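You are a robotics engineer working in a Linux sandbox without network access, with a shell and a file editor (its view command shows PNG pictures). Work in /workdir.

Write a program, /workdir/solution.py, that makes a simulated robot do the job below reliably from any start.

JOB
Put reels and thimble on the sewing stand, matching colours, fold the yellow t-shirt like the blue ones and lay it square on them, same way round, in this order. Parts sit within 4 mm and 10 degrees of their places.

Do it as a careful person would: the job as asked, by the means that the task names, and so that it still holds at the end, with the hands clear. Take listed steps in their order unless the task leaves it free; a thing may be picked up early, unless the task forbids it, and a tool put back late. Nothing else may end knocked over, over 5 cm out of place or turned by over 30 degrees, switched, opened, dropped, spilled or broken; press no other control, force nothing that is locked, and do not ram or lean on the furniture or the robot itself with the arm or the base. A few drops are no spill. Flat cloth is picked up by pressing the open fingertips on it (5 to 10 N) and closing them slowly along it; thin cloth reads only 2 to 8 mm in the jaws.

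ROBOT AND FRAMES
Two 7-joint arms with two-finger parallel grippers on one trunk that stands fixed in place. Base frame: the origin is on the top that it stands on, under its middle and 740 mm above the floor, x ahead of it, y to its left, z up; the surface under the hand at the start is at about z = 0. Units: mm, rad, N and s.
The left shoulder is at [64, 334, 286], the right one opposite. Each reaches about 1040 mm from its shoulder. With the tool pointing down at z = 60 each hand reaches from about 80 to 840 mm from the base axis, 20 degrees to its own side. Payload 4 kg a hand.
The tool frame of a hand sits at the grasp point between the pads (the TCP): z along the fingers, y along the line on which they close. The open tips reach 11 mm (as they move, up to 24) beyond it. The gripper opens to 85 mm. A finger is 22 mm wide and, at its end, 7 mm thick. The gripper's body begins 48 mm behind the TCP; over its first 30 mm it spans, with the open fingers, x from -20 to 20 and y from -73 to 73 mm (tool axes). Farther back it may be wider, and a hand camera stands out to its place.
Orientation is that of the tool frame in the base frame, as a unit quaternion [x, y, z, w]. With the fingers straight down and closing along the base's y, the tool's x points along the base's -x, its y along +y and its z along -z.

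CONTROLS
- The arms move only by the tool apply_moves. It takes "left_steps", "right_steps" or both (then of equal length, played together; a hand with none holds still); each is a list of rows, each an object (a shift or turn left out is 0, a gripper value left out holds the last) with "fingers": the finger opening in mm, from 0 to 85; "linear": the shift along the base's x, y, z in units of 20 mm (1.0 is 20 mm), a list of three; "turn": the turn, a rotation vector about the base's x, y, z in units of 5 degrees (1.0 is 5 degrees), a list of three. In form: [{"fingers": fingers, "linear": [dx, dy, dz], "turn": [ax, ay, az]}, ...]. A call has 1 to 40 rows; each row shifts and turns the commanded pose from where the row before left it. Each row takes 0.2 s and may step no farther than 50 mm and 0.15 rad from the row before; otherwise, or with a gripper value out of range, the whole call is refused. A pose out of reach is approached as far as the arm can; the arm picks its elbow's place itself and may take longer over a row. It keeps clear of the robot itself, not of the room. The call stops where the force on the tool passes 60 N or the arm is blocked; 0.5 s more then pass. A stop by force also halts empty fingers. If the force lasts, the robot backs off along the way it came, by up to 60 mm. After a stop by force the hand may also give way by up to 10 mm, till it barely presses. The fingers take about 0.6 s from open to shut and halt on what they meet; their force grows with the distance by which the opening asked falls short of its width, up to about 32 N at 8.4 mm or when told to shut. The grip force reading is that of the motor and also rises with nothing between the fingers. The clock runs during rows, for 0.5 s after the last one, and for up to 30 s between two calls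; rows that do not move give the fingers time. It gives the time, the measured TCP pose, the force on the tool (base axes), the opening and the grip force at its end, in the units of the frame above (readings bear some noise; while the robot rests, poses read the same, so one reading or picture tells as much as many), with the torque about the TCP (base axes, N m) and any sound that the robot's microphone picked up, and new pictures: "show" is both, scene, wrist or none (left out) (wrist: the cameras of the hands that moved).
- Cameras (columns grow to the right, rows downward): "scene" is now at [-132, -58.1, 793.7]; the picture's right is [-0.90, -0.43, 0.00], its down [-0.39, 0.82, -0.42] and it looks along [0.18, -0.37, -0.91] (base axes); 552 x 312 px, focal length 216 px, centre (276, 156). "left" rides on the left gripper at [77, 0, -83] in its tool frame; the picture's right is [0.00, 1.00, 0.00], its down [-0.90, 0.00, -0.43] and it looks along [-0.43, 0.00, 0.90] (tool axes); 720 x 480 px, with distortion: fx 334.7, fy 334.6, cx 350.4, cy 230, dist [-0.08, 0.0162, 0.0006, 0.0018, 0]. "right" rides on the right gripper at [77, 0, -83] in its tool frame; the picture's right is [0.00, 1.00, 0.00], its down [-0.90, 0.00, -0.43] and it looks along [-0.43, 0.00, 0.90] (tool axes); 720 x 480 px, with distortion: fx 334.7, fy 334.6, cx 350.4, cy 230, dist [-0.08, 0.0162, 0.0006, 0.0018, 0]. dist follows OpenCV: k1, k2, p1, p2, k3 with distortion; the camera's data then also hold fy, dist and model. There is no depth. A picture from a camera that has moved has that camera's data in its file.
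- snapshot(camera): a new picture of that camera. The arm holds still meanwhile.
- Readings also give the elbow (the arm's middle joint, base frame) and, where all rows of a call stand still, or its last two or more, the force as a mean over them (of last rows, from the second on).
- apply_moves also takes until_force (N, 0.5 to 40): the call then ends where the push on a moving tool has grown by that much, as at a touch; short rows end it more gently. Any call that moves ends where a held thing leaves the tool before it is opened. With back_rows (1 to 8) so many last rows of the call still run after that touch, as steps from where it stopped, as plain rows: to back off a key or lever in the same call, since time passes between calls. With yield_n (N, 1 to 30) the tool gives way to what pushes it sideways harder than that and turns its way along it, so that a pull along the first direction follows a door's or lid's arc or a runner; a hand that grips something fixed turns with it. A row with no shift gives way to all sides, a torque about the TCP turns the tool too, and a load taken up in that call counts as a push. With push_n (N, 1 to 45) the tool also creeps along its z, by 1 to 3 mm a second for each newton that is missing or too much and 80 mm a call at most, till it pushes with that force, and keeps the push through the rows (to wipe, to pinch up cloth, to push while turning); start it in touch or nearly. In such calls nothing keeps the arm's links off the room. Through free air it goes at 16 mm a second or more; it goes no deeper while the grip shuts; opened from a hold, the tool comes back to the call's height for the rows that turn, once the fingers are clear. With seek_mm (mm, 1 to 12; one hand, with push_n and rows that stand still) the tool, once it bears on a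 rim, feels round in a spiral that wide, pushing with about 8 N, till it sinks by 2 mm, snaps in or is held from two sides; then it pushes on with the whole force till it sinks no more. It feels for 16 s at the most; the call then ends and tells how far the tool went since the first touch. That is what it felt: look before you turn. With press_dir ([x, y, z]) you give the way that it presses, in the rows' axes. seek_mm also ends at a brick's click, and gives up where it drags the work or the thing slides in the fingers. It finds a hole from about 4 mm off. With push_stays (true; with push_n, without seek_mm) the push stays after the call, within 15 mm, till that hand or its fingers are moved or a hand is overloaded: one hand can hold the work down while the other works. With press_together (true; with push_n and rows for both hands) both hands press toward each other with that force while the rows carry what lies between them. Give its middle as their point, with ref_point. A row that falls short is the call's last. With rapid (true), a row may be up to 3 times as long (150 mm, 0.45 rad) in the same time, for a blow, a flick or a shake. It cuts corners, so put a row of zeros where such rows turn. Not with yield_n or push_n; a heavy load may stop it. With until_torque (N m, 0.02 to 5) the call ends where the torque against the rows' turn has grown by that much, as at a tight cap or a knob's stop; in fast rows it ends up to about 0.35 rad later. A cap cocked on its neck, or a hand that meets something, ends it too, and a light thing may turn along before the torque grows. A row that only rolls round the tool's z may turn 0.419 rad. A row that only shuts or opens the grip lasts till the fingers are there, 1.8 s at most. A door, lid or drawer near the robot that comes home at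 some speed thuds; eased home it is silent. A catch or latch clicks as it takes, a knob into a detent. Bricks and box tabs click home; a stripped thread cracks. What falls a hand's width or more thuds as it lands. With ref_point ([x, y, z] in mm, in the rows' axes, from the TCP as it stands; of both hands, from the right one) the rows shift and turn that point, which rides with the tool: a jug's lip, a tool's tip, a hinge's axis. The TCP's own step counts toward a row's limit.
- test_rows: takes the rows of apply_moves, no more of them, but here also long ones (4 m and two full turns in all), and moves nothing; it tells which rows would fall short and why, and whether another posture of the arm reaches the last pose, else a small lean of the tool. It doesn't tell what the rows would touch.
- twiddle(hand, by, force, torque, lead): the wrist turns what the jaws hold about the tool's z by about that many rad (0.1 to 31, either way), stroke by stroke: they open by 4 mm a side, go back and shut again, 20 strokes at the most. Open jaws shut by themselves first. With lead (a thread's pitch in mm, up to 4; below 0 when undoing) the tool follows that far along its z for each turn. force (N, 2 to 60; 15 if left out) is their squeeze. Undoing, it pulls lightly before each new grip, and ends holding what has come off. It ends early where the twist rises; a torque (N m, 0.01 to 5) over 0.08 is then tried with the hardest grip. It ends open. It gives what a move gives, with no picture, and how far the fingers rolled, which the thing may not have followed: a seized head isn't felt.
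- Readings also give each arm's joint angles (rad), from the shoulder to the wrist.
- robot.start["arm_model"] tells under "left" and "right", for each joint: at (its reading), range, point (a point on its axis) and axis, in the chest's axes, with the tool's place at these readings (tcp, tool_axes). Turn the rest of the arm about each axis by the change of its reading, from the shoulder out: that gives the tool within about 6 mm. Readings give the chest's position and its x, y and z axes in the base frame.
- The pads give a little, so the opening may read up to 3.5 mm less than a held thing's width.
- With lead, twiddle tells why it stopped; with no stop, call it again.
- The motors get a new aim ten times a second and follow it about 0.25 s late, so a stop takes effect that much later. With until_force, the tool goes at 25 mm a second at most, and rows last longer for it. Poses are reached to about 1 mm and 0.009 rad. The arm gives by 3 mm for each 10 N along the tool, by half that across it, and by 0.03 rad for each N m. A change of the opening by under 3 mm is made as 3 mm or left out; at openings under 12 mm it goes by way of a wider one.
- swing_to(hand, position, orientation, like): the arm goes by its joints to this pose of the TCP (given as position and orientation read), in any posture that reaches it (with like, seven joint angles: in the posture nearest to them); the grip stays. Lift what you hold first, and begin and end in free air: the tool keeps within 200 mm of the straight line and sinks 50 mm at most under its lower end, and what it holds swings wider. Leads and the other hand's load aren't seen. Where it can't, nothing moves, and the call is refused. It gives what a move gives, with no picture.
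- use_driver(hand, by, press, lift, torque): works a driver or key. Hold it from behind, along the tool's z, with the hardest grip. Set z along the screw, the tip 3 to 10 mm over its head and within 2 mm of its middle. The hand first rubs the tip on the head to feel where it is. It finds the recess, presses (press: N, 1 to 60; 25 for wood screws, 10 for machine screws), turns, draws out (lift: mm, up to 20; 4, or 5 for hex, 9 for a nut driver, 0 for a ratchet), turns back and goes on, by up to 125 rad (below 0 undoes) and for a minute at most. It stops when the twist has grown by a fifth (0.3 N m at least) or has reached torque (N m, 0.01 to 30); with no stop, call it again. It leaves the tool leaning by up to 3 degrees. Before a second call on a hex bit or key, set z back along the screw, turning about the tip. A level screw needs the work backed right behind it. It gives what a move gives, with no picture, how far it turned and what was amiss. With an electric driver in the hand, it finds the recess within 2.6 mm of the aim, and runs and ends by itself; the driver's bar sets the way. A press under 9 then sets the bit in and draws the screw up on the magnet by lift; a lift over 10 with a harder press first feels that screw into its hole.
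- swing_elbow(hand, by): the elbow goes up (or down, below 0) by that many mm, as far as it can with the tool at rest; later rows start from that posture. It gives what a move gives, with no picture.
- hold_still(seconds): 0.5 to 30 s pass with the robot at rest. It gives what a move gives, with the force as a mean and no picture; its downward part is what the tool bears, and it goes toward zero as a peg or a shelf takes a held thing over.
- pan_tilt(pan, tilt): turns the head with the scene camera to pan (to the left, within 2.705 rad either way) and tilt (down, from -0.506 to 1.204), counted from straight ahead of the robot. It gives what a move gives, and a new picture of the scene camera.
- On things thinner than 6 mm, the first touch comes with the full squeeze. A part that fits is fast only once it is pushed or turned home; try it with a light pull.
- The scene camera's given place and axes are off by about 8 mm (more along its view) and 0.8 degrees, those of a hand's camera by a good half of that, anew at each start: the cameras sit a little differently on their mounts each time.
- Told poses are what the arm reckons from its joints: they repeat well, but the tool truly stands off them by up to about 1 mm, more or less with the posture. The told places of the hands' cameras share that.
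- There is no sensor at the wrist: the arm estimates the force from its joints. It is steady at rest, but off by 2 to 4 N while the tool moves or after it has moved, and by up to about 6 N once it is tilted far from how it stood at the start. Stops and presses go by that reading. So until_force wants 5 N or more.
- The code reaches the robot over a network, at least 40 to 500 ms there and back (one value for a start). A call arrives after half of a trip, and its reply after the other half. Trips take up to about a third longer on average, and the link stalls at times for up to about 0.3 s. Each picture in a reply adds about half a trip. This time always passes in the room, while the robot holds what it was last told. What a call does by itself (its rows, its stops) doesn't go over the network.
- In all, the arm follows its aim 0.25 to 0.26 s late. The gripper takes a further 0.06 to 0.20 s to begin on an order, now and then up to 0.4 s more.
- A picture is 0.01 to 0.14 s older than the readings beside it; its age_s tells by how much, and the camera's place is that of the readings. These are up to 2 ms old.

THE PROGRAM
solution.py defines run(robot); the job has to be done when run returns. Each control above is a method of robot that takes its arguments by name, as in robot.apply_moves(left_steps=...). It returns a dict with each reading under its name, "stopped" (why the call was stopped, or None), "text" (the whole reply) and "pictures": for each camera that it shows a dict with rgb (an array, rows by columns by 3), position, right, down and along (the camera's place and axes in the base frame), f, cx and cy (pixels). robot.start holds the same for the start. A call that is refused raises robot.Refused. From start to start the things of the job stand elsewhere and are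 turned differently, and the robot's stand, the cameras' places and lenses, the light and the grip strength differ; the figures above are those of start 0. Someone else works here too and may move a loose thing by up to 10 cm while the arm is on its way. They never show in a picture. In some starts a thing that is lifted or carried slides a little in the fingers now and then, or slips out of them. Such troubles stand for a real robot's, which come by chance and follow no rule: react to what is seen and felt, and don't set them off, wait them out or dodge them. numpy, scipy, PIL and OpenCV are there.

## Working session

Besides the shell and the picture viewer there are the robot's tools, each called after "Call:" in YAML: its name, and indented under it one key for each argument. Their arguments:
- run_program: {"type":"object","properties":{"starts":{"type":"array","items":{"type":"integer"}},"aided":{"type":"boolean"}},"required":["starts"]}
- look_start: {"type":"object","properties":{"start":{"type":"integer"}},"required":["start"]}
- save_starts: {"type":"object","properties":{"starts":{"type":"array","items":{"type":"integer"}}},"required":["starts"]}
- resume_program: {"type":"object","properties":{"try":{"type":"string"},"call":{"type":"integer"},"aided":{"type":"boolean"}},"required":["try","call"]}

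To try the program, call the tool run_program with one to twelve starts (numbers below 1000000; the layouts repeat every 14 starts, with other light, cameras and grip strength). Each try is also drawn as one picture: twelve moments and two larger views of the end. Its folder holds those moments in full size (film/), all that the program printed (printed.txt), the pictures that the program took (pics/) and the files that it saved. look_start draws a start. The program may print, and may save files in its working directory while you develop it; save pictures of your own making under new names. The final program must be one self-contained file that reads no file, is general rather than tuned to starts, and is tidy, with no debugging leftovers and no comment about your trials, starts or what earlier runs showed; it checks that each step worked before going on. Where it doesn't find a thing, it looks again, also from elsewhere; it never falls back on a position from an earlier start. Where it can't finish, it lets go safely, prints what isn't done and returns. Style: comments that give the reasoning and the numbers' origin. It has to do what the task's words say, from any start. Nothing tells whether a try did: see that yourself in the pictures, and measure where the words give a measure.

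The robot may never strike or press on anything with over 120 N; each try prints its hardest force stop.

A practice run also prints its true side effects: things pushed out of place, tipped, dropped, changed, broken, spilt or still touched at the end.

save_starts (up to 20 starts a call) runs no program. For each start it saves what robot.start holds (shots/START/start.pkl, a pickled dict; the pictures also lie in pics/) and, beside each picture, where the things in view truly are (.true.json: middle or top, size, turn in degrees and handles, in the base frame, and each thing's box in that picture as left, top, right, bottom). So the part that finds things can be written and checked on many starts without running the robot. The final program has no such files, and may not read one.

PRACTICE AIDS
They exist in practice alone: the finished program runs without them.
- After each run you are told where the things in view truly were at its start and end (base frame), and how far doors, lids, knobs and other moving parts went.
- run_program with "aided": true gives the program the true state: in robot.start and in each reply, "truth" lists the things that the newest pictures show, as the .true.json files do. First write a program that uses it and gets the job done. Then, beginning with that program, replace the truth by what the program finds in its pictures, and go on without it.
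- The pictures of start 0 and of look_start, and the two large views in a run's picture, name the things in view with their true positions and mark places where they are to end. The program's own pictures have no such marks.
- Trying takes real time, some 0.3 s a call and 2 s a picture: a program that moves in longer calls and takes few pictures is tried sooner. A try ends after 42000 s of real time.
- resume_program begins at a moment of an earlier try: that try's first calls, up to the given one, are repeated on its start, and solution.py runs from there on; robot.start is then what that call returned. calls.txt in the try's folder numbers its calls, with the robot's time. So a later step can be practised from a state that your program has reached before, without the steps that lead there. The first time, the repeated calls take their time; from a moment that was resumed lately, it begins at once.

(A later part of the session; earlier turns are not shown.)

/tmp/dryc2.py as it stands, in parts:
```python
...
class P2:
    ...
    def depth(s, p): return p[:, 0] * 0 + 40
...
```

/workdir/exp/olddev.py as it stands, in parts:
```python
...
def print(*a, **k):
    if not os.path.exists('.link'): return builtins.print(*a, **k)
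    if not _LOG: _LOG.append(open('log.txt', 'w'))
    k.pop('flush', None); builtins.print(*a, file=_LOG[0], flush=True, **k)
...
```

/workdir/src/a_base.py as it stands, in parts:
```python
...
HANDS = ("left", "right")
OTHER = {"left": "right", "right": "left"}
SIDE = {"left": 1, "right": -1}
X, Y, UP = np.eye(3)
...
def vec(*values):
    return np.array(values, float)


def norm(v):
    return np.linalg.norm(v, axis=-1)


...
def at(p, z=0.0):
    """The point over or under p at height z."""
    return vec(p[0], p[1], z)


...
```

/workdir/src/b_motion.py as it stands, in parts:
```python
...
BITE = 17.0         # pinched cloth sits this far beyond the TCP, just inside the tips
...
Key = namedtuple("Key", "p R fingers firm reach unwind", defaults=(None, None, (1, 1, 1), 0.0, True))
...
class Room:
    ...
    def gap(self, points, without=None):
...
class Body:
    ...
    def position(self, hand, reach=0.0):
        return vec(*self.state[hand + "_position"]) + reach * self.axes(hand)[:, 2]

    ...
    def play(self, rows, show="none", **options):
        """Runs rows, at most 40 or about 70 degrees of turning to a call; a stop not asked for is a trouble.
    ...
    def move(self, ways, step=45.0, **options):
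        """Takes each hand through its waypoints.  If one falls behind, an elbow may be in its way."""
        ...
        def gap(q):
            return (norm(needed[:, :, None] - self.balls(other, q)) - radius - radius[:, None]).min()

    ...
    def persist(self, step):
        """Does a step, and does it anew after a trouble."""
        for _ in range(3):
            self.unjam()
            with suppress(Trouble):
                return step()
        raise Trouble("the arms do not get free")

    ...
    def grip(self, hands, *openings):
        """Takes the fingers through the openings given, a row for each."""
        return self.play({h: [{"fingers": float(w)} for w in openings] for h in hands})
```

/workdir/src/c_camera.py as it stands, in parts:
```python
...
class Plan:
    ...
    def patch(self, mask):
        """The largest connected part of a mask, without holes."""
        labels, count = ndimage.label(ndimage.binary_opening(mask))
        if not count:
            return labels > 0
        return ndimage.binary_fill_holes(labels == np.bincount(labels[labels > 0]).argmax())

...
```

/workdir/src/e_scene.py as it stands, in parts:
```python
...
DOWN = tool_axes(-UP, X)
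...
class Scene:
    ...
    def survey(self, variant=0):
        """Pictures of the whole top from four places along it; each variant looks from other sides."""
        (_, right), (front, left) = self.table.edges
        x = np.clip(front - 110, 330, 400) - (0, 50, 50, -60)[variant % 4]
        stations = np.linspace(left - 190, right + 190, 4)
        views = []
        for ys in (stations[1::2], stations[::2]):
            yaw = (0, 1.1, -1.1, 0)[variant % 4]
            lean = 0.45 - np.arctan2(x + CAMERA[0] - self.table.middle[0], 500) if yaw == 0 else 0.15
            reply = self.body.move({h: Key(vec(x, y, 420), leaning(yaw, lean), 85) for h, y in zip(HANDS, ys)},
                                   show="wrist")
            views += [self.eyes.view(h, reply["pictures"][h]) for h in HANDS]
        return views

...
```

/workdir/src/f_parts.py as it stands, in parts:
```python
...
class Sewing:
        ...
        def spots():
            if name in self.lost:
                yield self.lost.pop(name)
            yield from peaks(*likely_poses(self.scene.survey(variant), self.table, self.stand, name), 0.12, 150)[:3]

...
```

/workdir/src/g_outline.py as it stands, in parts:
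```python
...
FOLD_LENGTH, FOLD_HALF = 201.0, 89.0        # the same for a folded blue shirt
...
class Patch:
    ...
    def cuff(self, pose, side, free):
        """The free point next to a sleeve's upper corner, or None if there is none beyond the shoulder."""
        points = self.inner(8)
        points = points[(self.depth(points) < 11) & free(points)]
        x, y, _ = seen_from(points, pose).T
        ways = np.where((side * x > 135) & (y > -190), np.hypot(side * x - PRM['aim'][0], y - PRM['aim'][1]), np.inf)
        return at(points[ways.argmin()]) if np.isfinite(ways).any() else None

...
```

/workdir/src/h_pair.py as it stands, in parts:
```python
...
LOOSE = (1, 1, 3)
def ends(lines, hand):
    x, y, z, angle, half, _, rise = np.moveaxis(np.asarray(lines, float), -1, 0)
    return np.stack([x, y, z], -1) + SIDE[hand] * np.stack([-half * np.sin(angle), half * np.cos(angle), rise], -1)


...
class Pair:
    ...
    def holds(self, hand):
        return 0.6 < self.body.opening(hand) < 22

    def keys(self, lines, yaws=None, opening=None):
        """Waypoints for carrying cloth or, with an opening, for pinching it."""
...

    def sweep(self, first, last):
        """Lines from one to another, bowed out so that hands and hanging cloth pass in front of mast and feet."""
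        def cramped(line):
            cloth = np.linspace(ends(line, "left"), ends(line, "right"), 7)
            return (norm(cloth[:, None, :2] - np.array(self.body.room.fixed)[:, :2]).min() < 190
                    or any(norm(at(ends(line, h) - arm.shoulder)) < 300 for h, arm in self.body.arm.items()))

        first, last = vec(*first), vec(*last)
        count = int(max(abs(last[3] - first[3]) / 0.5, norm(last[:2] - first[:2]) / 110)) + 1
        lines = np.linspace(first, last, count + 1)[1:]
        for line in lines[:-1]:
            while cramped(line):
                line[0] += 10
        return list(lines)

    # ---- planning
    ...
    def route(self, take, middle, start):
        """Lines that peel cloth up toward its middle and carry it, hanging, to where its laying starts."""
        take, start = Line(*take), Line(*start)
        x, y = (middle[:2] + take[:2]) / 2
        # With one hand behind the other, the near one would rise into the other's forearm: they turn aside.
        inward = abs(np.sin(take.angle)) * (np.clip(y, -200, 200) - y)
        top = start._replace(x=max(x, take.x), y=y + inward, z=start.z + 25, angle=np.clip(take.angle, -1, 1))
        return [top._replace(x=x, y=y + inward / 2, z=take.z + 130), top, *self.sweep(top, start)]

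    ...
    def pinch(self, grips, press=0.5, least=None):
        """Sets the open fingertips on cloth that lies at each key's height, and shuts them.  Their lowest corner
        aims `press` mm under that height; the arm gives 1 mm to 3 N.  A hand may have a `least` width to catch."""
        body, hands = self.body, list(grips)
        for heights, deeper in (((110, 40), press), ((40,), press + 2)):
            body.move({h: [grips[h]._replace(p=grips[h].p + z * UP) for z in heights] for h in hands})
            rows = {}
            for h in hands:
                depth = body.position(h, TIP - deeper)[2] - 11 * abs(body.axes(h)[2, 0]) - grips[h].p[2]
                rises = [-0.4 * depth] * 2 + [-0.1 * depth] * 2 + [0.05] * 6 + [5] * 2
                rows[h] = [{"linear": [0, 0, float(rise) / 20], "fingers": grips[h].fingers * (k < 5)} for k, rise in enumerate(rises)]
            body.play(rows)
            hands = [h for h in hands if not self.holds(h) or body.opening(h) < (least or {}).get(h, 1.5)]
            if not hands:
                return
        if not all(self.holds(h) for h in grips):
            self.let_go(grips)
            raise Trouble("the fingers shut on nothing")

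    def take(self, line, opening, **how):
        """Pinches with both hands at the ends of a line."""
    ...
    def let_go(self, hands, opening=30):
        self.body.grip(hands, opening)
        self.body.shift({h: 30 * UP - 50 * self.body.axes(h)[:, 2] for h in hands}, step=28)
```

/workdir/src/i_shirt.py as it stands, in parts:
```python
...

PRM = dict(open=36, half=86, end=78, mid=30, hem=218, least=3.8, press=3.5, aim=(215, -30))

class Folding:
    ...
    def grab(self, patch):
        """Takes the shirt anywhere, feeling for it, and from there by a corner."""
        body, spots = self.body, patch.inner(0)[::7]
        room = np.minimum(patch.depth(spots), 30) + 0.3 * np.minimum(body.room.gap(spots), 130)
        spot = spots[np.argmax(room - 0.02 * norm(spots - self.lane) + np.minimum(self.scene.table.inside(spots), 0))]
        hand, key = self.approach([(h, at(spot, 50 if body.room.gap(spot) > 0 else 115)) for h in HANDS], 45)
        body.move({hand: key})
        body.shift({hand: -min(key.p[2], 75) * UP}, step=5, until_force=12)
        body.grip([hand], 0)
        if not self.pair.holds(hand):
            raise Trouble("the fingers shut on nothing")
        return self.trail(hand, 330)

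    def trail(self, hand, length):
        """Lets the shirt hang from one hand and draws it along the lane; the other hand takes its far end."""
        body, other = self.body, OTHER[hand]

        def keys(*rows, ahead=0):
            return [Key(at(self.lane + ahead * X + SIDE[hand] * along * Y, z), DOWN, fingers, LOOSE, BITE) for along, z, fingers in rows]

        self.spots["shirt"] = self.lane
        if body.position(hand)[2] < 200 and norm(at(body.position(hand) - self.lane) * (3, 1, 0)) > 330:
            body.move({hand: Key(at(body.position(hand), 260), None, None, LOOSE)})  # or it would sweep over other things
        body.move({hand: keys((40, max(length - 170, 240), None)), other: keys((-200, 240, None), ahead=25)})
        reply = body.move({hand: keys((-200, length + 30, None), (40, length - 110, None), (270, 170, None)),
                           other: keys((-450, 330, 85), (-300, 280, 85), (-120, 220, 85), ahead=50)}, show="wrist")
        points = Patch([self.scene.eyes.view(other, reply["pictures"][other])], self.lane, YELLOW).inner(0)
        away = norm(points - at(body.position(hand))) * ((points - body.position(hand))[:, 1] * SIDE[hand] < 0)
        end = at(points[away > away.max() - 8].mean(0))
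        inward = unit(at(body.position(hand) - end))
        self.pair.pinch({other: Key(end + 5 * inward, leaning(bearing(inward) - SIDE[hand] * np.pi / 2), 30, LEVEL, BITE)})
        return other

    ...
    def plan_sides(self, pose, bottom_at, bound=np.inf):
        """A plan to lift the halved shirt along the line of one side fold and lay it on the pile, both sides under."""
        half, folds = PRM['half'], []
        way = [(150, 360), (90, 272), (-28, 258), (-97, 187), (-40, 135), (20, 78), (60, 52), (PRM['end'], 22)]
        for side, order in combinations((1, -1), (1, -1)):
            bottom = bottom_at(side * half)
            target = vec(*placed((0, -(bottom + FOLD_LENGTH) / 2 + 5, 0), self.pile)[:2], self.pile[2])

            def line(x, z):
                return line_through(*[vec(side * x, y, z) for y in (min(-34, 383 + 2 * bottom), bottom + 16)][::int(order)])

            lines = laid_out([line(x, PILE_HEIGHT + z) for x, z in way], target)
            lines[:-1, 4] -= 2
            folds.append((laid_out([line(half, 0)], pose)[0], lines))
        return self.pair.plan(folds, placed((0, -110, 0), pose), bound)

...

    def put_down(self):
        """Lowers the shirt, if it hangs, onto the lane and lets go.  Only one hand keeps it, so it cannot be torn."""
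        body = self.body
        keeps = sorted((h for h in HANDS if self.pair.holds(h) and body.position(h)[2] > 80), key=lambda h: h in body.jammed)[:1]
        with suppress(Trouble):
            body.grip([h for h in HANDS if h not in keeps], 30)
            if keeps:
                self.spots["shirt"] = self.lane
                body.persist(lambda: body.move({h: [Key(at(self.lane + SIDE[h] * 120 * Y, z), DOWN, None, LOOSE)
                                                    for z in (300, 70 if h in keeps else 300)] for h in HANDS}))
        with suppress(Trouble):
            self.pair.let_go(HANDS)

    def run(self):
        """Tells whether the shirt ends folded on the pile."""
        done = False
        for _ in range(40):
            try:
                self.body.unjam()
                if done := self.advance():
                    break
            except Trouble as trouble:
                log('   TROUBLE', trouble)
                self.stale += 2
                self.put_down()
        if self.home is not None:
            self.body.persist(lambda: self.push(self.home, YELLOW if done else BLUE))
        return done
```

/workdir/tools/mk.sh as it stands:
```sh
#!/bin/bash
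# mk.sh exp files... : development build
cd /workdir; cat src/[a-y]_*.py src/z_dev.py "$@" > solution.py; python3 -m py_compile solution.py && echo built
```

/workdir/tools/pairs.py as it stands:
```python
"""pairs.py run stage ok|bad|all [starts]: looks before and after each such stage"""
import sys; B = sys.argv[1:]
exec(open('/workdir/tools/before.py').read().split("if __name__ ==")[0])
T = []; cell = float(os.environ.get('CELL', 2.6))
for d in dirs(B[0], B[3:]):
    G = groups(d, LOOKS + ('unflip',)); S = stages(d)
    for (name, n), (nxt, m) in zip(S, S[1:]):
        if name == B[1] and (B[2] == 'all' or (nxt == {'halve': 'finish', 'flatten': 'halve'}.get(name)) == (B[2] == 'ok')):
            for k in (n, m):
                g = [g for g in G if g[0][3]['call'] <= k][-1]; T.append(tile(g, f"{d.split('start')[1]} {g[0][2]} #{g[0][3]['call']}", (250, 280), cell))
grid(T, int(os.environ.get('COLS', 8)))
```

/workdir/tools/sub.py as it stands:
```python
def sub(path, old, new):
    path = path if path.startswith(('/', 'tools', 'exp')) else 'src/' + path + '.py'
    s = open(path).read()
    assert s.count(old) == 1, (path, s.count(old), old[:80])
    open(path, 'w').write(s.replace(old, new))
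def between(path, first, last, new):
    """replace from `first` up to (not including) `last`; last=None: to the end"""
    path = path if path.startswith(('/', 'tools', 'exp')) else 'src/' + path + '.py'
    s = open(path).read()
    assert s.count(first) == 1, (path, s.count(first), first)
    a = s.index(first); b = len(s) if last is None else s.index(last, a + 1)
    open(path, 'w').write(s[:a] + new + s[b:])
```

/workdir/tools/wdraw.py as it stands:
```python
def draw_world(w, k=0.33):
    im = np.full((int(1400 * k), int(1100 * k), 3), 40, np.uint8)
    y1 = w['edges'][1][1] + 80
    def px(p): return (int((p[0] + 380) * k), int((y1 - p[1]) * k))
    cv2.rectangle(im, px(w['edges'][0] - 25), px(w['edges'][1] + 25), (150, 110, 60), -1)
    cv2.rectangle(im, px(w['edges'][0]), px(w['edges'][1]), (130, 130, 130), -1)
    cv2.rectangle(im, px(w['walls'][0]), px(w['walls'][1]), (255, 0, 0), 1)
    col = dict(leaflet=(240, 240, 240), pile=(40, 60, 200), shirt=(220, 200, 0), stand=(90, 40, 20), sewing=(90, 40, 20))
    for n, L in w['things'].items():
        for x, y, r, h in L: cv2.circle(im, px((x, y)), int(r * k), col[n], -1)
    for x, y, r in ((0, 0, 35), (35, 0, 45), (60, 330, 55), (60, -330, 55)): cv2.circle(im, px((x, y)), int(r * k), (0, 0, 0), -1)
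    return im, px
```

```bash
cd /workdir && cp -r src old/src_026 && cat tools/sub.py /tmp/dry2.sh && cat > /tmp/e1.py <<'E'
exec(open('/workdir/tools/sub.py').read())
between('h_pair', '    def sweep(self, first, last):', '        return list(lines)\n', '''    def cleared(self, line, room):
        """The line moved ahead till the hands have that room from their shoulders, and the cloth 11 cm less from mast and feet."""
        line, posts = vec(*line), np.array(self.body.room.fixed)[:, None, :2]
        while (norm(np.linspace(ends(line, "left"), ends(line, "right"), 7)[:, :2] - posts).min() < room - 110
               or any(norm(at(ends(line, h) - arm.shoulder)) < room for h, arm in self.body.arm.items())):
            line[0] += 10
        return line

    def sweep(self, first, last):
        """Lines from one to another, bowed out so that hands and hanging cloth pass in front of mast and feet."""
        first, last = vec(*first), vec(*last)
        count = int(max(abs(last[3] - first[3]) / 0.5, norm(last[:2] - first[:2]) / 110)) + 1
        return [self.cleared(line, 300) for line in np.linspace(first, last, count + 1)[1:-1]] + [last]
''')
sub('h_pair', '''        return [top._replace(x=x, y=y + inward / 2, z=take.z + 130), top, *self.sweep(top, start)]''',
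'''        low, top = self.cleared(top._replace(x=x, y=y + inward / 2, z=take.z + 130), 170), self.cleared(top, 230)
        return [low, top, *self.sweep(top, start)]''')
sub('h_pair', '.get(h, 1.5)]', '.get(h, 1.8)]')
sub('i_shirt', '''        room = np.minimum(patch.depth(spots), 30) + 0.3 * np.minimum(body.room.gap(spots), 130)''',
'''        room = np.minimum(patch.depth(spots), 55) + 0.3 * np.minimum(body.room.gap(spots, "pile"), 130)''')
sub('i_shirt', '50 if body.room.gap(spot) > 0 else 115', '50 if body.room.gap(spot) > 30 else 115')
sub('i_shirt', '-min(key.p[2], 75) * UP', '-key.p[2] * UP')
sub('i_shirt', '''        reply = body.move({hand: keys((-200, length + 30, None), (40, length - 110, None), (270, 170, None)),
                           other: keys((-450, 330, 85), (-300, 280, 85), (-120, 220, 85), ahead=50)}, show="wrist")''',
'''        # It does no harm if the other arm's elbow stops the hand a little short of the highest point.
        body.play(body.rows({hand: keys((-200, length + 30, None)), other: keys((-450, 330, 85), ahead=50)}))
        reply = body.move({hand: keys((40, length - 110, None), (270, 170, None)),
                           other: keys((-300, 280, 85), (-120, 220, 85), ahead=50)}, show="wrist")''')
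between('i_shirt', '    def put_down(self):', '            self.pair.let_go(HANDS)\n', '''    def put_down(self):
        """Lowers the shirt, if it hangs, onto the lane and lets go.  Only one hand keeps it, so it cannot be torn,
        and that hand first lifts it by its whole length, so that no part of it stays over an edge."""
        body = self.body
        keeps = sorted((h for h in HANDS if self.pair.holds(h) and body.position(h)[2] > 80), key=lambda h: h in body.jammed)[:1]
        with suppress(Trouble):
            body.grip([h for h in HANDS if h not in keeps], 30)
            for hand in keeps:
                self.spots["shirt"] = self.lane
                body.jammed.discard(hand)   # mostly it is free once the other arm has gone
                body.persist(lambda: body.move(self.in_lane(hand, [(0, 520), (150, 70)], [(-330, 300)] * 2)))
        with suppress(Trouble):
            self.pair.let_go(HANDS)
''')
between('i_shirt', '    def trail(self, hand, length):', 'show="wrist")\n', '''    def in_lane(self, hand, way, others, ahead=50, fingers=85):
        """Waypoints over the lane for the hand that holds the shirt and for the other, from (toward its side, z)."""
        return {h: [Key(at(self.lane + x * X + SIDE[hand] * along * Y, z), DOWN, opening, LOOSE, BITE) for along, z in rows]
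                for h, rows, x, opening in ((hand, way, 0, None), (OTHER[hand], others, ahead, fingers))}

    def trail(self, hand, length):
        """Lets the shirt hang from one hand and draws it along the lane; the other hand takes its far end."""
        body, other = self.body, OTHER[hand]
        self.spots["shirt"] = self.lane
        if body.position(hand)[2] < 200 and norm(at(body.position(hand) - self.lane) * (3, 1, 0)) > 330:
            body.move({hand: Key(at(body.position(hand), 260), None, None, LOOSE)})  # or it would sweep over other things
        body.move(self.in_lane(hand, [(40, max(length - 170, 240))], [(-200, 240)], 25, None))
        # It does no harm if the other arm's elbow stops the hand a little short of the highest point.
        body.play(body.rows(self.in_lane(hand, [(-200, length + 30)], [(-450, 330)])))
        reply = body.move(self.in_lane(hand, [(40, length - 110), (270, 170)], [(-300, 280), (-120, 220)]), show="wrist")
''')
sub('i_shirt', "PRM = dict(open=36, half=86, end=78, mid=30, hem=218, least=3.8, press=3.5, aim=(215, -30))", "PRM = dict(open=46, half=86, mid=30, hem=218, least=3.8, press=3.5)")
sub('i_shirt', "[(150, 360), (90, 272), (-28, 258), (-97, 187), (-40, 135), (20, 78), (60, 52), (PRM['end'], 22)]", "[(145, 360), (85, 272), (-33, 258), (-102, 187), (-46, 135), (13, 78), (53, 52), (71, 22)]")
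sub('i_shirt', "-(bottom + FOLD_LENGTH) / 2 + 5, 0)", "-(bottom + FOLD_LENGTH) / 2 + 3, 0)")
sub('g_outline', "np.hypot(side * x - PRM['aim'][0], y - PRM['aim'][1])", "np.hypot(side * x - 212, y + 28)")
sub('i_shirt', "for _ in range(40):", "for _ in range(60):")
E
python3 /tmp/e1.py && cat src/e_scene.py
```

```text
def sub(path, old, new):
    path = path if path.startswith(('/', 'tools', 'exp')) else 'src/' + path + '.py'
    s = open(path).read()
    assert s.count(old) == 1, (path, s.count(old), old[:80])
    open(path, 'w').write(s.replace(old, new))
def between(path, first, last, new):
    """replace from `first` up to (not including) `last`; last=None: to the end"""
    path = path if path.startswith(('/', 'tools', 'exp')) else 'src/' + path + '.py'
    s = open(path).read()
    assert s.count(first) == 1, (path, s.count(first), first)
    a = s.index(first); b = len(s) if last is None else s.index(last, a + 1)
    open(path, 'w').write(s[:a] + new + s[b:])
cd /workdir; a=("$@"); n=$(( (${#a[@]} + 1) / 2 ))
(LOG=1 python3 tools/dryc.py "${a[@]:0:n}" > /tmp/d1.txt 2>&1; cp pics/m.png /tmp/d1.png) & 
(sed 's#^grid(T, \(.*\))$#grid(T, 5, "/tmp/d2.png")#' tools/dryc.py > /tmp/dryc2.py; LOG=1 python3 /tmp/dryc2.py "${a[@]:n}" > /tmp/d2.txt 2>&1); wait
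cat /tmp/d1.txt /tmp/d2.txt | python3 -c "
import sys,re
for l in sys.stdin:
    m = re.match(r'(\d+:\d)', l)
    if m: print('\n'+m.group(1), end=' ')
    if 'CHOSEN' in l: print('C'+l.split('CHOSEN')[1].strip(), end=' ')
    if 'SITE' in l: print('S'+l.split(']',1)[1].split('0.    0. ]')[0].replace('  ',' ').strip(), end=' ')
    m = re.match(r'\s+((grab|spread|flatten|out|halve|finish|pat|TROUBLE)[^;]*);', l)
    if m: print('|', m.group(1), end=' ')
    if 'Error' in l: print(l)
"


# ---------------------------------------------------------------- the survey

YAWS = np.arange(16) * np.pi / 8
DOWN = tool_axes(-UP, X)
CAMERA = vec(77, 0, -83)    # a hand camera's place in its tool frame


def leaning(yaw, lean=0.0):
    """Fingers down with the camera toward `yaw`; a lean swings the fingers to the camera's side and lifts it."""
    return turn(UP, yaw) @ turn(Y, -lean) @ DOWN


def viewpoint(spot, R, angle, distance, fingers=None):
    """The hand's place from which its camera sees a spot this far off the fingers' direction."""
    return Key(spot - R @ (CAMERA + distance * vec(-np.sin(angle), 0, np.cos(angle))), R, fingers)


def grip_cost(body, hand, key):
    """How awkward a grip is for the arm, and for the open fingers between other things."""
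    q, cost = body.posture(hand, key, rounds=6)
    cost += 2 * sum(norm(p - key.p) < 60 for p in body.missed[hand])
    pads = key.p + np.outer((0.5, -0.5), (key.fingers + 8) * key.R[:, 1])
    return cost + 0.01 * q[6] ** 2 + 0.005 * (np.maximum(22 - body.room.gap(pads), 0) ** 2).sum()


class Scene:
    """The robot with what it knows of the top and the larger things on it."""

    def __init__(self, robot):
        self.body = Body(robot)
        self.eyes = Eyes(self.body)
        self.table, self.cloth = None, {}

    def explore(self):
        """Finds the top with the head alone, so that the hands know where they may go to look closer."""
        room = self.body.room
        sweep = [self.eyes.view("scene", self.body.call("pan_tilt", pan=pan, tilt=1.15)["pictures"]["scene"])
                 for pan in (-1.1, 1.1, 0)]
        self.table = Table(sweep)
        room.low, room.high = self.table.walls
        views = self.survey()
        self.table = Table(sweep + views)
        room.low, room.high = self.table.walls
        leaflet = find_leaflet(sweep + views, self.table)
        if leaflet is not None:
            # Its print shows a stand and reels, so it is masked in every picture.
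            self.eyes.leaflet = placed(LEAFLET_BULK, leaflet)
            rows = ((25, 30, 75), (75, 35, 170), (150, 50, 270))  # from the foot: distance, radius, height
            room.things["leaflet"] = [(*placed((along, back, 0), leaflet)[:2], radius, height)
                                      for back, radius, height in rows for along in range(-180, 181, 45)]
            for view in views:
                view.cover(self.eyes.leaflet)
        self.note_cloth(views)
        return views

    def survey(self, variant=0):
        """Pictures of the whole top from four places along it; each variant looks from other sides."""
        (_, right), (front, left) = self.table.edges
        x = np.clip(front - 110, 330, 400) - (0, 50, 50, -60)[variant % 4]
        stations = np.linspace(left - 190, right + 190, 4)
        views = []
        for ys in (stations[1::2], stations[::2]):
            yaw = (0, 1.1, -1.1, 0)[variant % 4]
            lean = 0.45 - np.arctan2(x + CAMERA[0] - self.table.middle[0], 500) if yaw == 0 else 0.15
            reply = self.body.move({h: Key(vec(x, y, 420), leaning(yaw, lean), 85) for h, y in zip(HANDS, ys)},
                                   show="wrist")
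            views += [self.eyes.view(h, reply["pictures"][h]) for h in HANDS]
        return views

    def note_cloth(self, views):
        """Tells the planner where the shirts lie."""
        plan = Plan(views, self.table.middle, np.ptp(self.table.edges, axis=0) / 2, cell=6.0, z=20.0)
        for name, kind, height in (("pile", BLUE, 45), ("shirt", YELLOW, 65)):
            patch = plan.patch(plan.kinds == kind)
            if patch.any():
                rim = plan.contour(patch)[::4]
                self.cloth[name] = rim.mean(0)
                self.body.room.things[name] = [(*(p + 12 * unit(rim.mean(0) - p))[:2], 15, height) for p in rim]

    def open_spot(self, hand, near):
        """A place on the bare top, in easy reach of a hand and not far from a point."""
        spots = self.table.spots(20)
        free = np.minimum(self.body.room.gap(spots), self.table.inside(spots) + 30)
        stretch = np.abs(norm(spots - at(self.body.arm[hand].shoulder)) - 420)
        return spots[np.argmin(0.3 * stretch + 0.05 * norm(spots - near) - np.minimum(free, 110))]

    def look_from(self, hand, *keys):
        return self.eyes.view(hand, self.body.travel(hand, *keys, show="wrist")["pictures"][hand])

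    def look_at(self, spot, slant, distance, sides=YAWS, aims=(0.45, 0.15)):
        """A picture of a spot, `slant` rad off the vertical, from as near to one of some sides as an arm can."""
        options = []
        for hand in sorted(HANDS, key=lambda h: norm(self.body.arm[h].shoulder - spot)):
            if not options or cheapest(options)[0] > 0.6:
                for yaw in sides[0] + YAWS[::2]:
                    for R, angle in zip((leaning(yaw, aims[0] - slant), leaning(yaw + np.pi, aims[1] + slant)), aims):
                        # Where the hand has to lean, it is placed anew so that the spot stays in the picture.
                        q, cost = self.body.posture(hand, viewpoint(spot, R, angle, distance), rounds=8)
                        key = viewpoint(spot, self.body.arm[hand].pose(q)[1], angle, distance, 85)
                        cost += grip_cost(self.body, hand, key) + 0.5 * np.abs(wrap(yaw - vec(*sides))).min() ** 2
                        options.append((cost + 0.02 * norm(turn_between(self.body.axes(hand), R)), hand, key))
        _, hand, key = cheapest(options)
        self.body.make_way(hand, [key])
        return self.look_from(hand, key)

    def overlook(self, spot):
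        """A picture from each hand; together they show 48 by 100 cm about a spot, clear of the fingers."""
        keys = {h: viewpoint(at(spot) + SIDE[h] * 140 * Y, DOWN, 0.33, 490, 85) for h in HANDS}
        reply = self.body.move(keys, show="wrist")
        return [self.eyes.view(h, reply["pictures"][h]) for h in HANDS]
```

```bash
cd /workdir && cat > /tmp/e2.py <<'E'
exec(open('/workdir/tools/sub.py').read())
sub('h_pair', '        return list(lines)\n', '')
sub('i_shirt', '            self.pair.let_go(HANDS)\n            self.pair.let_go(HANDS)\n', '            self.pair.let_go(HANDS)\n')
sub('i_shirt', 'show="wrist")\nshow="wrist")\n', 'show="wrist")\n')
E
python3 /tmp/e2.py; tools/mk.sh exp/c6.py; cat tools/dryc.py; time bash /tmp/dry2.sh 7:0 11:0 5:0 10:0
```

```text
built
"""dry run of the cloth moves with a made-up shirt"""
exec(open('/workdir/tools/lib.py').read()); exec(open('/workdir/tools/fake.py').read()); exec(open('/workdir/tools/wdraw.py').read())
W = pickle.load(open('/workdir/tools/worlds.pkl', 'rb')); T = []
if not os.environ.get('LOG'): log = lambda *a: None
PRM.update(eval(os.environ.get('PRM', '{}')))
class P2:
    def __init__(s, views, middle, kind, *a): s.points = END[0] + ring(3)
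    def depth(s, p): return p[:, 0] * 0 + 40
    def inner(s, d): return s.points
    def span(s, pose, x): return [-7], [-205]
    def flaws(s, *a): return {'a': 0}
    rim = np.zeros((3, 3))
    middle = np.zeros(3)
SKIRT = -mirrored((SHIRT_HALF, 0), (SHIRT_HALF, -218), (130, -218), (SHIRT_HALF, -245), (200, -245), (200, -348)); Patch = P2; END = [0]
FULL = np.vstack([mirrored((52, 11), (150, -39), (245, -99), (205, -165)), [(160, -171, 0), (155, -209, 0), (-155, -209, 0), (-160, -171, 0)]])
for arg in sys.argv[1:]:
    s, v = map(int, arg.split(':')); w = W[s]; f = Fake(s); t0 = time.time()
    rp = f.reply; f.reply = lambda text='': dict(rp(text), pictures={} if os.environ.get('LOG') == '2' else {h: None for h in HANDS})
    sc = Scene.__new__(Scene); b = sc.body = Body(f); sc.eyes = Eyes.__new__(Eyes); sc.eyes.view = lambda *a: None
    sc.table = tb = Table.__new__(Table); tb.edges, tb.walls, tb.middle = w['edges'], w['walls'], at(w['edges'].mean(0))
    b.room.low, b.room.high = tb.walls; b.room.things = dict(w['things']); f.room = b.room
    b.room.things['stand'] = [(*w['things']['stand'][0][:2], 72, 90)]
    sc.survey(); f.t = 0; f.bad = []
    if os.environ.get('LOG'):
        cl = b.call
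        def call(c, **k):
            r = cl(c, **k); who = [x.name for x in traceback.extract_stack() if x.name not in ('call', 'play', 'move', 'shift', 'grip', 'travel', 'raise_elbow')][-1]
            print(c[:5], who, len(k.get('left_steps', k.get('right_steps', []))), round(f.t), *[f'{np.int_(b.position(h)).tolist()} {np.round(b.joints(h), 1).tolist()}'.replace(', ', ',') for h in HANDS], r['text'][6:].replace('\n', ' ')); return r
        b.call = call
    sc.cloth = {'shirt': np.mean(w['things']['shirt'], 0)}; F = Folding(sc)
    F.note_pile(w['pile'].copy()); heap = F.roughly('shirt'); im, px = draw_world(dict(w, things=b.room.things))
    def poly(P, c): cv2.polylines(im, [np.int32([px(p) for p in P])], True, c)
    LAY = []; lay = F.pair.lay; F.pair.lay = lambda r, L: (LAY.append(L), lay(r, L))
    tr = F.trail
    def trail(hand, length): END[0] = F.lane - SIDE[hand] * (20 if length < 400 else 220) * Y; return tr(hand, length)
    F.trail = trail
    def stretch():
        b.move(F.pair.keys([F.aloft(272 if not LAY else 205)])); return 500
    F.stretch = stretch
    def stage(n):
        print(' ', n, round(f.t), *f.bad, end=';'); f.bad = []
    print(arg, end='')
    try:
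        sc.look_at(at(placed((0, -103, 0), F.pile), 42), 0, 400, aims=(.2, .2)); F.find_pile = lambda *a: F.note_pile(F.pile + at(F.spots['pile'] - placed((0, -FOLD_LENGTH / 2, 0), F.pile))); F.prepare(); stage('out'); sc.overlook(heap); poly([F.lane + 230 * Y, F.lane - 230 * Y], (0, 0, 0)); END[0] = heap
        h = F.grab(P2(0, 0, 0)); stage('grab'); F.spread(h); stage('spread')
        L = LAY[-1]; u = unit(at(L[-1] - L[0])); sd = (1, -1)[v % 2]; vv = np.cross(UP, u) * sd; m = at(L[-1]); cut = 0.8 * (L[-2][2] - 25)
        poly([m + 255 * vv, m - 255 * vv, m - 110 * vv - (280 - cut) * u, m + 90 * vv - (220 - cut) * u], (255, 255, 0))
        neck = m + 95 * vv - (205 - cut) * u; pose = vec(*neck[:2], bearing(-0.79 * u + 0.61 * vv) - np.pi / 2); p = P2(0, 0, 0); p.middle = m - 120 * u
        p.cuff = lambda pose, out, free: placed((out * 193, -72, 0), pose); n = len(LAY)
        sc.overlook(F.spots['shirt']); F.flatten(p, pose, 1 if np.sin(pose[2]) > 0 else -1); stage('flatten'); poly(placed(FULL, pose), (0, 255, 255))
        L = LAY[-1]; u = unit(at(L[-1] - L[0])); pose = vec(*(at(L[-1]) - (348 - 0.8 * (L[-2][2] - 25)) * u)[:2], bearing(u) - np.pi / 2); poly(placed(SKIRT, pose), (0, 128, 255))
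        sc.overlook(F.spots['shirt']); F.halve(pose, np.array([(-138, 0, 0), (138, 0, 0)], float)); stage('halve')
        L = LAY[-1]; u = unit(at(L[0] - L[-1])); pose = vec(*(at(L[-1]) + 201 * u)[:2], bearing(u) - np.pi / 2); poly(placed(FULL, pose), (255, 0, 255))
        sc.overlook(F.spots['shirt']); F.neat(0); F.finish(p, pose); stage("finish"); F.neat(0); F.pat(); stage("pat"); F.neat(0); F.push(F.home, YELLOW); stage('out'); L = LAY[-1]
        for h, c in zip(HANDS, ((255, 0, 0), (0, 255, 0))): cv2.circle(im, px(ends(L[-1], h)), 4, c, -1)
    except Trouble as e: stage('TROUBLE ' + str(e))
    print(' cpu', round(time.time() - t0)); T.append(text(im[:, 60:], arg))
grid(T, 5 if len(T) != 12 else 4)

7:0 | out 4 | grab 33 S17.1 [255.5 21.5 25.  0. 260. | spread 57 C0.6 -0.66 | TROUBLE the shirt lies on something 59 
11:0 | out 4 | grab 29 S5.6 [ 147.5 -362.5  68.   0.  260.   0.   0. ] | spread 56 C1.3 -0.66 S7.3 [ 162.5 -317.5  25.   0.2 193.   0.   0. ] | flatten 82 C26.3 [-1.6 -1.6] [ 342.5 -167.5    0.5] | halve 100 C5.5 [1.6 1.6] [ 301.3 -284.6   -1.1] [234.5  25.6  -1.5] | finish 147  ARMS 17 16/15 | pat 190 | out 203 
5:0 | out 10 | grab 38 S10.4 [ 162.5 -143.5 105.   0.2 260.   0.   0. ] | spread 63 C1.7 -0.42 S10.9 [162.5 -53.5 25.  0.2 193. | flatten 87 C15.7 [-1.6  1.6] [342.5  51.5   0.2] | halve 109 C7.4 [1.6 1.6] [275.3 -52.9  -1.3] [239.2 461.1  -1.4] | finish 165  ARMS 18 13/15  ARMS 18 13/15 | pat 207 | out 225 
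10:0 | out 28 | grab 54 S10.1 [170.5 156.5 105.  -0.2 260. | spread 79 C3.2 -0.89 S10.9 [170.5 -53.5 25.  0.2 193. | flatten 106 C17.8 [-1.6  1.6] [350.5  51.5   0.2] | halve 127 C11.0 [-1.6 -1.6] [283.3 -52.9   1.8] [232.  466.1   1.2] | finish 184 | pat 220 | out 242 
real	1m7.018s
user	1m38.242s
sys	0m0.702s
```

```bash
cd /workdir && python3 -c "
import cv2,numpy as np
a=cv2.imread('/tmp/d1.png');b=cv2.imread('/tmp/d2.png');print(a.shape,b.shape)
w=a.shape[1]*2//5
cv2.imwrite('pics/m.png',np.hstack([a[:,:w],b[:,:w]]))"; grep -E "SITE|CHOSEN|OPTION|STAGE|PILE" runs/026_start49/log.txt | cut -c1-250 | head -40
```

```text
(464, 1525, 3) (464, 1525, 3)
   PILE [335.7 -53.2 282.9] 0.61
   STAGE grab 203 
   STAGE spread 1000 
   SITE [42.5 21.5 31.1 18.3 16.1 29.1 31.5 33.5 16.3 22.7 21.8 21.3 33.  33.8 34.2 15.  25.2 26.1 29.6 39.4 37.4] 15.2 [180.5 261.5 105.   -0.5 209.8   0.    0. ]
   STAGE spread 1620 
   SITE [70.3 46.6 37.8 18.6 16.4 40.  60.3 73.6 38.4 35.1 22.2 23.5 46.5 64.8 73.2 40.2 39.  26.3 34.1 54.  70.8] 16.8 [ 195.5 -113.5   25.     0.2  248.6    0.     0. ]
   STAGE flatten 2171 
   STAGE spread 2275 
   SITE [62.9 42.6 37.4 18.3 16.2 36.6 50.  55.8 35.4 34.9 22.  23.2 43.4 54.7 57.7 32.5 36.7 26.2 33.3 49.6 59. ] 16.6 [ 195.5 -113.5   25.     0.2  236.9    0.     0. ]
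   STAGE flatten 2742 
   CHOSEN 1.5 -0.68
   SITE [27.1 12.2 16.8 29.9 32.9 35.1 28.8 26.4 10.2 16.5 23.  28.8 35.7 27.9] 10.6 [180.5 276.5  68.   -0.5 188.5   0.    0. ]
   STAGE halve 3148 {'open': 46, 'half': 86, 'end': 78, 'mid': 30, 'hem': 218, 'least': 3.8, 'press': 3.5, 'aim': (215, -30)}
   OPTION [585.5 111.5  90. ] [0.2 1.  7.3]
   OPTION [555.5 141.5 103.4] [0.3 1.  6.9]
   OPTION [495.5 201.5 130.1] [0.4 1.3 6.6]
   OPTION [525.5 171.5 116.7] [0.5 1.4 6.3]
   OPTION [555.5 111.5  76.6] [0.6 0.8 6.8]
   OPTION [ 525.5 -308.5   49.9] [1.8 1.8 4.5]
   OPTION [ 555.5 -278.5   63.3] [2.  1.4 4.8]
   CHOSEN 8.2 [-1.6  1.6] [555.5 141.5   0.2]
   PILE [319.7 -53.6 282.7] 0.51
   STAGE finish 3520 {'open': 46, 'half': 86, 'end': 78, 'mid': 30, 'hem': 218, 'least': 3.8, 'press': 3.5, 'aim': (215, -30)}
   CHOSEN 7.4 [1.6 1.6] [456.7 220.7  -1.3] [ 224.7 -155.     1.8]
   STAGE grab 4229 
   STAGE grab 4398 
   STAGE spread 4746 
   SITE [67.9 50.7 33.7 18.  17.2 35.9 54.  72.5 40.4 34.4 20.8 21.8 42.6 57.4 72.1 43.4 36.9 24.5 29.1 48.  62.6] 18.0 [225.5 -98.5  25.    0.2 247.6   0.    0. ]
   STAGE flatten 5186 
   CHOSEN 0.7 -2.19
   SITE [25.6 11.3 16.2 24.5 22.2 27.4 23.6 24.   9.5 15.6 22.1 24.3 29.5 23.2] 10.0 [180.5 276.5  68.   -0.5 186.6   0.    0. ]
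   STAGE halve 5638 {'open': 36, 'half': 86, 'end': 78, 'mid': 30, 'hem': 218, 'least': 3.8, 'press': 3.5, 'aim': (200, -20)}
   OPTION [585.5  96.5  90. ] [0.1 0.6 7.9]
   OPTION [555.5 141.5 103.4] [0.2 0.6 7.9]
   OPTION [495.5 201.5 130.1] [0.3 0.8 7.6]
   OPTION [525.5 156.5 116.7] [0.3 0.6 7.5]
   OPTION [555.5 111.5  76.6] [0.3 0.4 7.6]
   OPTION [ 540.5 -278.5   63.3] [1.2 1.  6.1]
   OPTION [ 510.5 -308.5   49.9] [1.4 1.  5.9]
   CHOSEN 8.3 [-1.6  1.6] [555.5 111.5  -0.2]
```

View /workdir/runs/026_start49/film.png

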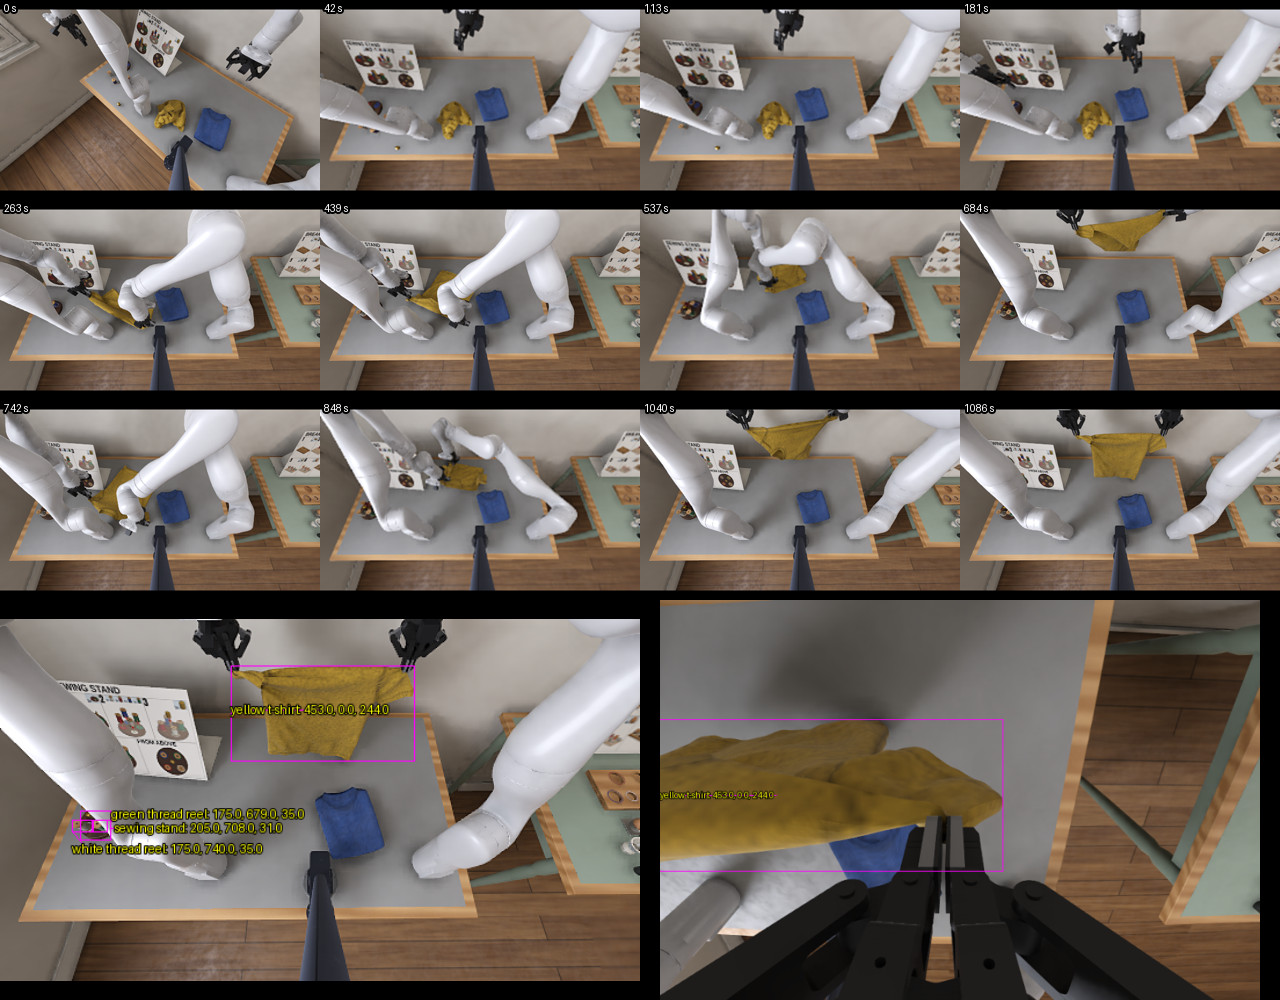

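View /workdir/pics/m.png

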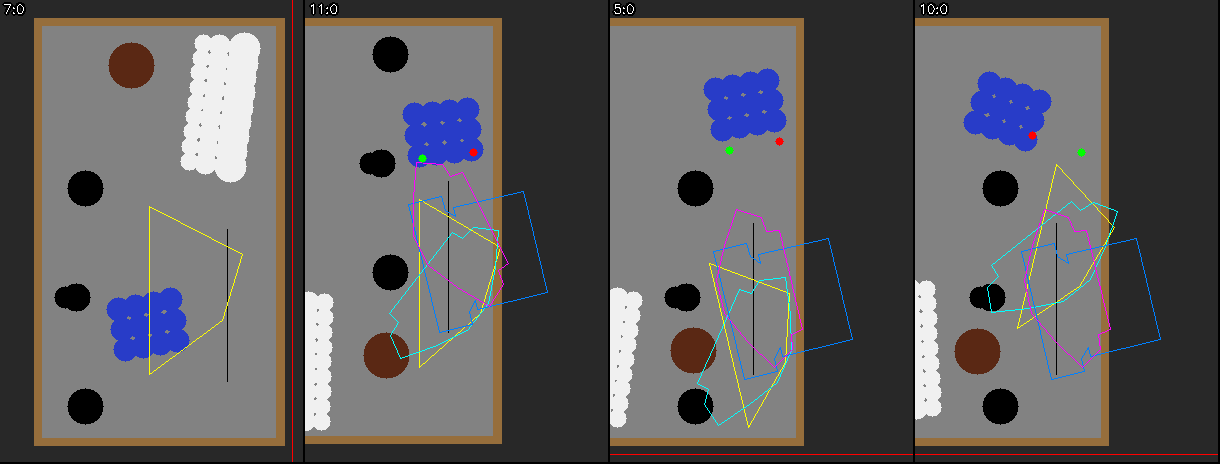

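```bash
cd /workdir && python3 /tmp/hv.py 026 | cut -c1-200; CELL=2.0 COLS=6 python3 tools/pairs.py 026 halve bad
```

```text
188 121 fl BAD ['2.4', '3.5'] hem [213 221] neck -4 cuffs [19 82] | hang [-203 -219  -92 -120  -33]
t45 198 sp BAD ['3.2', '4.1'] hem [214 212] neck -17 cuffs [53 60] | hang [-212 -211 -153 -147 -215]
t57 302 sp BAD ['3.2', '4.1'] hem [214 213] neck 6 cuffs [ 62 100] | hang [-205 -213 -149 -150 -205]
t67 173 fl BAD ['3.2', '3.6'] hem [173 218] neck 40 cuffs [29 88] | hang [-204 -216 -139 -126 -214]
t67 262 fl BAD ['3.6', '3.2'] hem [214 155] neck 35 cuffs [109  -2] | hang [-217 -207 -137  -50  -99]
t42 316 sp ok  ['3.5', '3.2'] hem [215 219] neck -12 cuffs [61 58] | hang [-214 -210 -139 -153 -215]
t45 128 fl ok  ['3.2', '3.5'] hem [172 220] neck 50 cuffs [ 66 107] | hang [-206 -221 -130 -141 -211]
t45 244 fl ok  ['3.5', '4.1'] hem [180 216] neck 35 cuffs [115  89] | hang [-197 -207 -140 -135 -209]
t45 346 fl ok  ['3.5', '2.9'] hem [216 216] neck 33 cuffs [99 33] | hang [-213 -211 -125 -143 -204]
t47 148 fl ok  ['3.6', '2.7'] hem [121 215] neck 58 cuffs [45 63] | hang [-190 -201 -139 -141 -208]
t49 162 fl ok  ['3.6', '4.0'] hem [218 206] neck 32 cuffs [ 87 109] | hang [-205 -209 -108 -152 -201]
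t49 257 fl ok  ['3.6', '4.4'] hem [219 223] neck 165 cuffs [119 101] | hang [-213 -215 -115 -147 -197]
t57 149 fl ok  ['3.2', '3.2'] hem [216 211] neck 28 cuffs [52 93] | hang [-211 -205 -149 -119 -207]
t58 105 sp ok  ['3.5', '3.5'] hem [216 208] neck 156 cuffs [108 119] | hang [-210 -210 -141 -146 -213]
t58 200 fl ok  ['4.1', '4.3'] hem [218 214] neck 16 cuffs [102 117] | hang [-209 -206 -120 -142 -204]
t60 139 fl ok  ['3.2', '3.6'] hem [133 218] neck 118 cuffs [102  96] | hang [-196 -208 -152 -154 -214]
t60 239 sp ok  ['2.9', '3.2'] hem [201 217] neck 12 cuffs [67 71] | hang [-203 -214 -127 -140 -211]
t65 134 fl ok  ['3.2', '3.2'] hem [217 219] neck 28 cuffs [83 64] | hang [-209 -216 -132 -137 -215]
t65 237 fl ok  ['2.5', '2.5'] hem [209 221] neck 40 cuffs [88 17] | hang [-216 -222 -132 -147 -211]
t65 323 fl ok  ['2.5', '3.5'] hem [202 217] neck 174 cuffs [95 97] | hang [-201 -205 -130 -135 -197]
t66 233 fl ok  ['2.3', '3.1'] hem [156 179] neck 37 cuffs [97 25] | hang [-204 -202 -116 -141 -209]
t66 333 fl ok  ['2.7', '3.5'] hem [166 145] neck 47 cuffs [57 83] | hang [-198 -180 -155 -122 -214]
t78 162 fl ok  ['3.9', '2.8'] hem [168 219] neck 73 cuffs [139  75] | hang [-199 -208 -154 -138 -220]
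```

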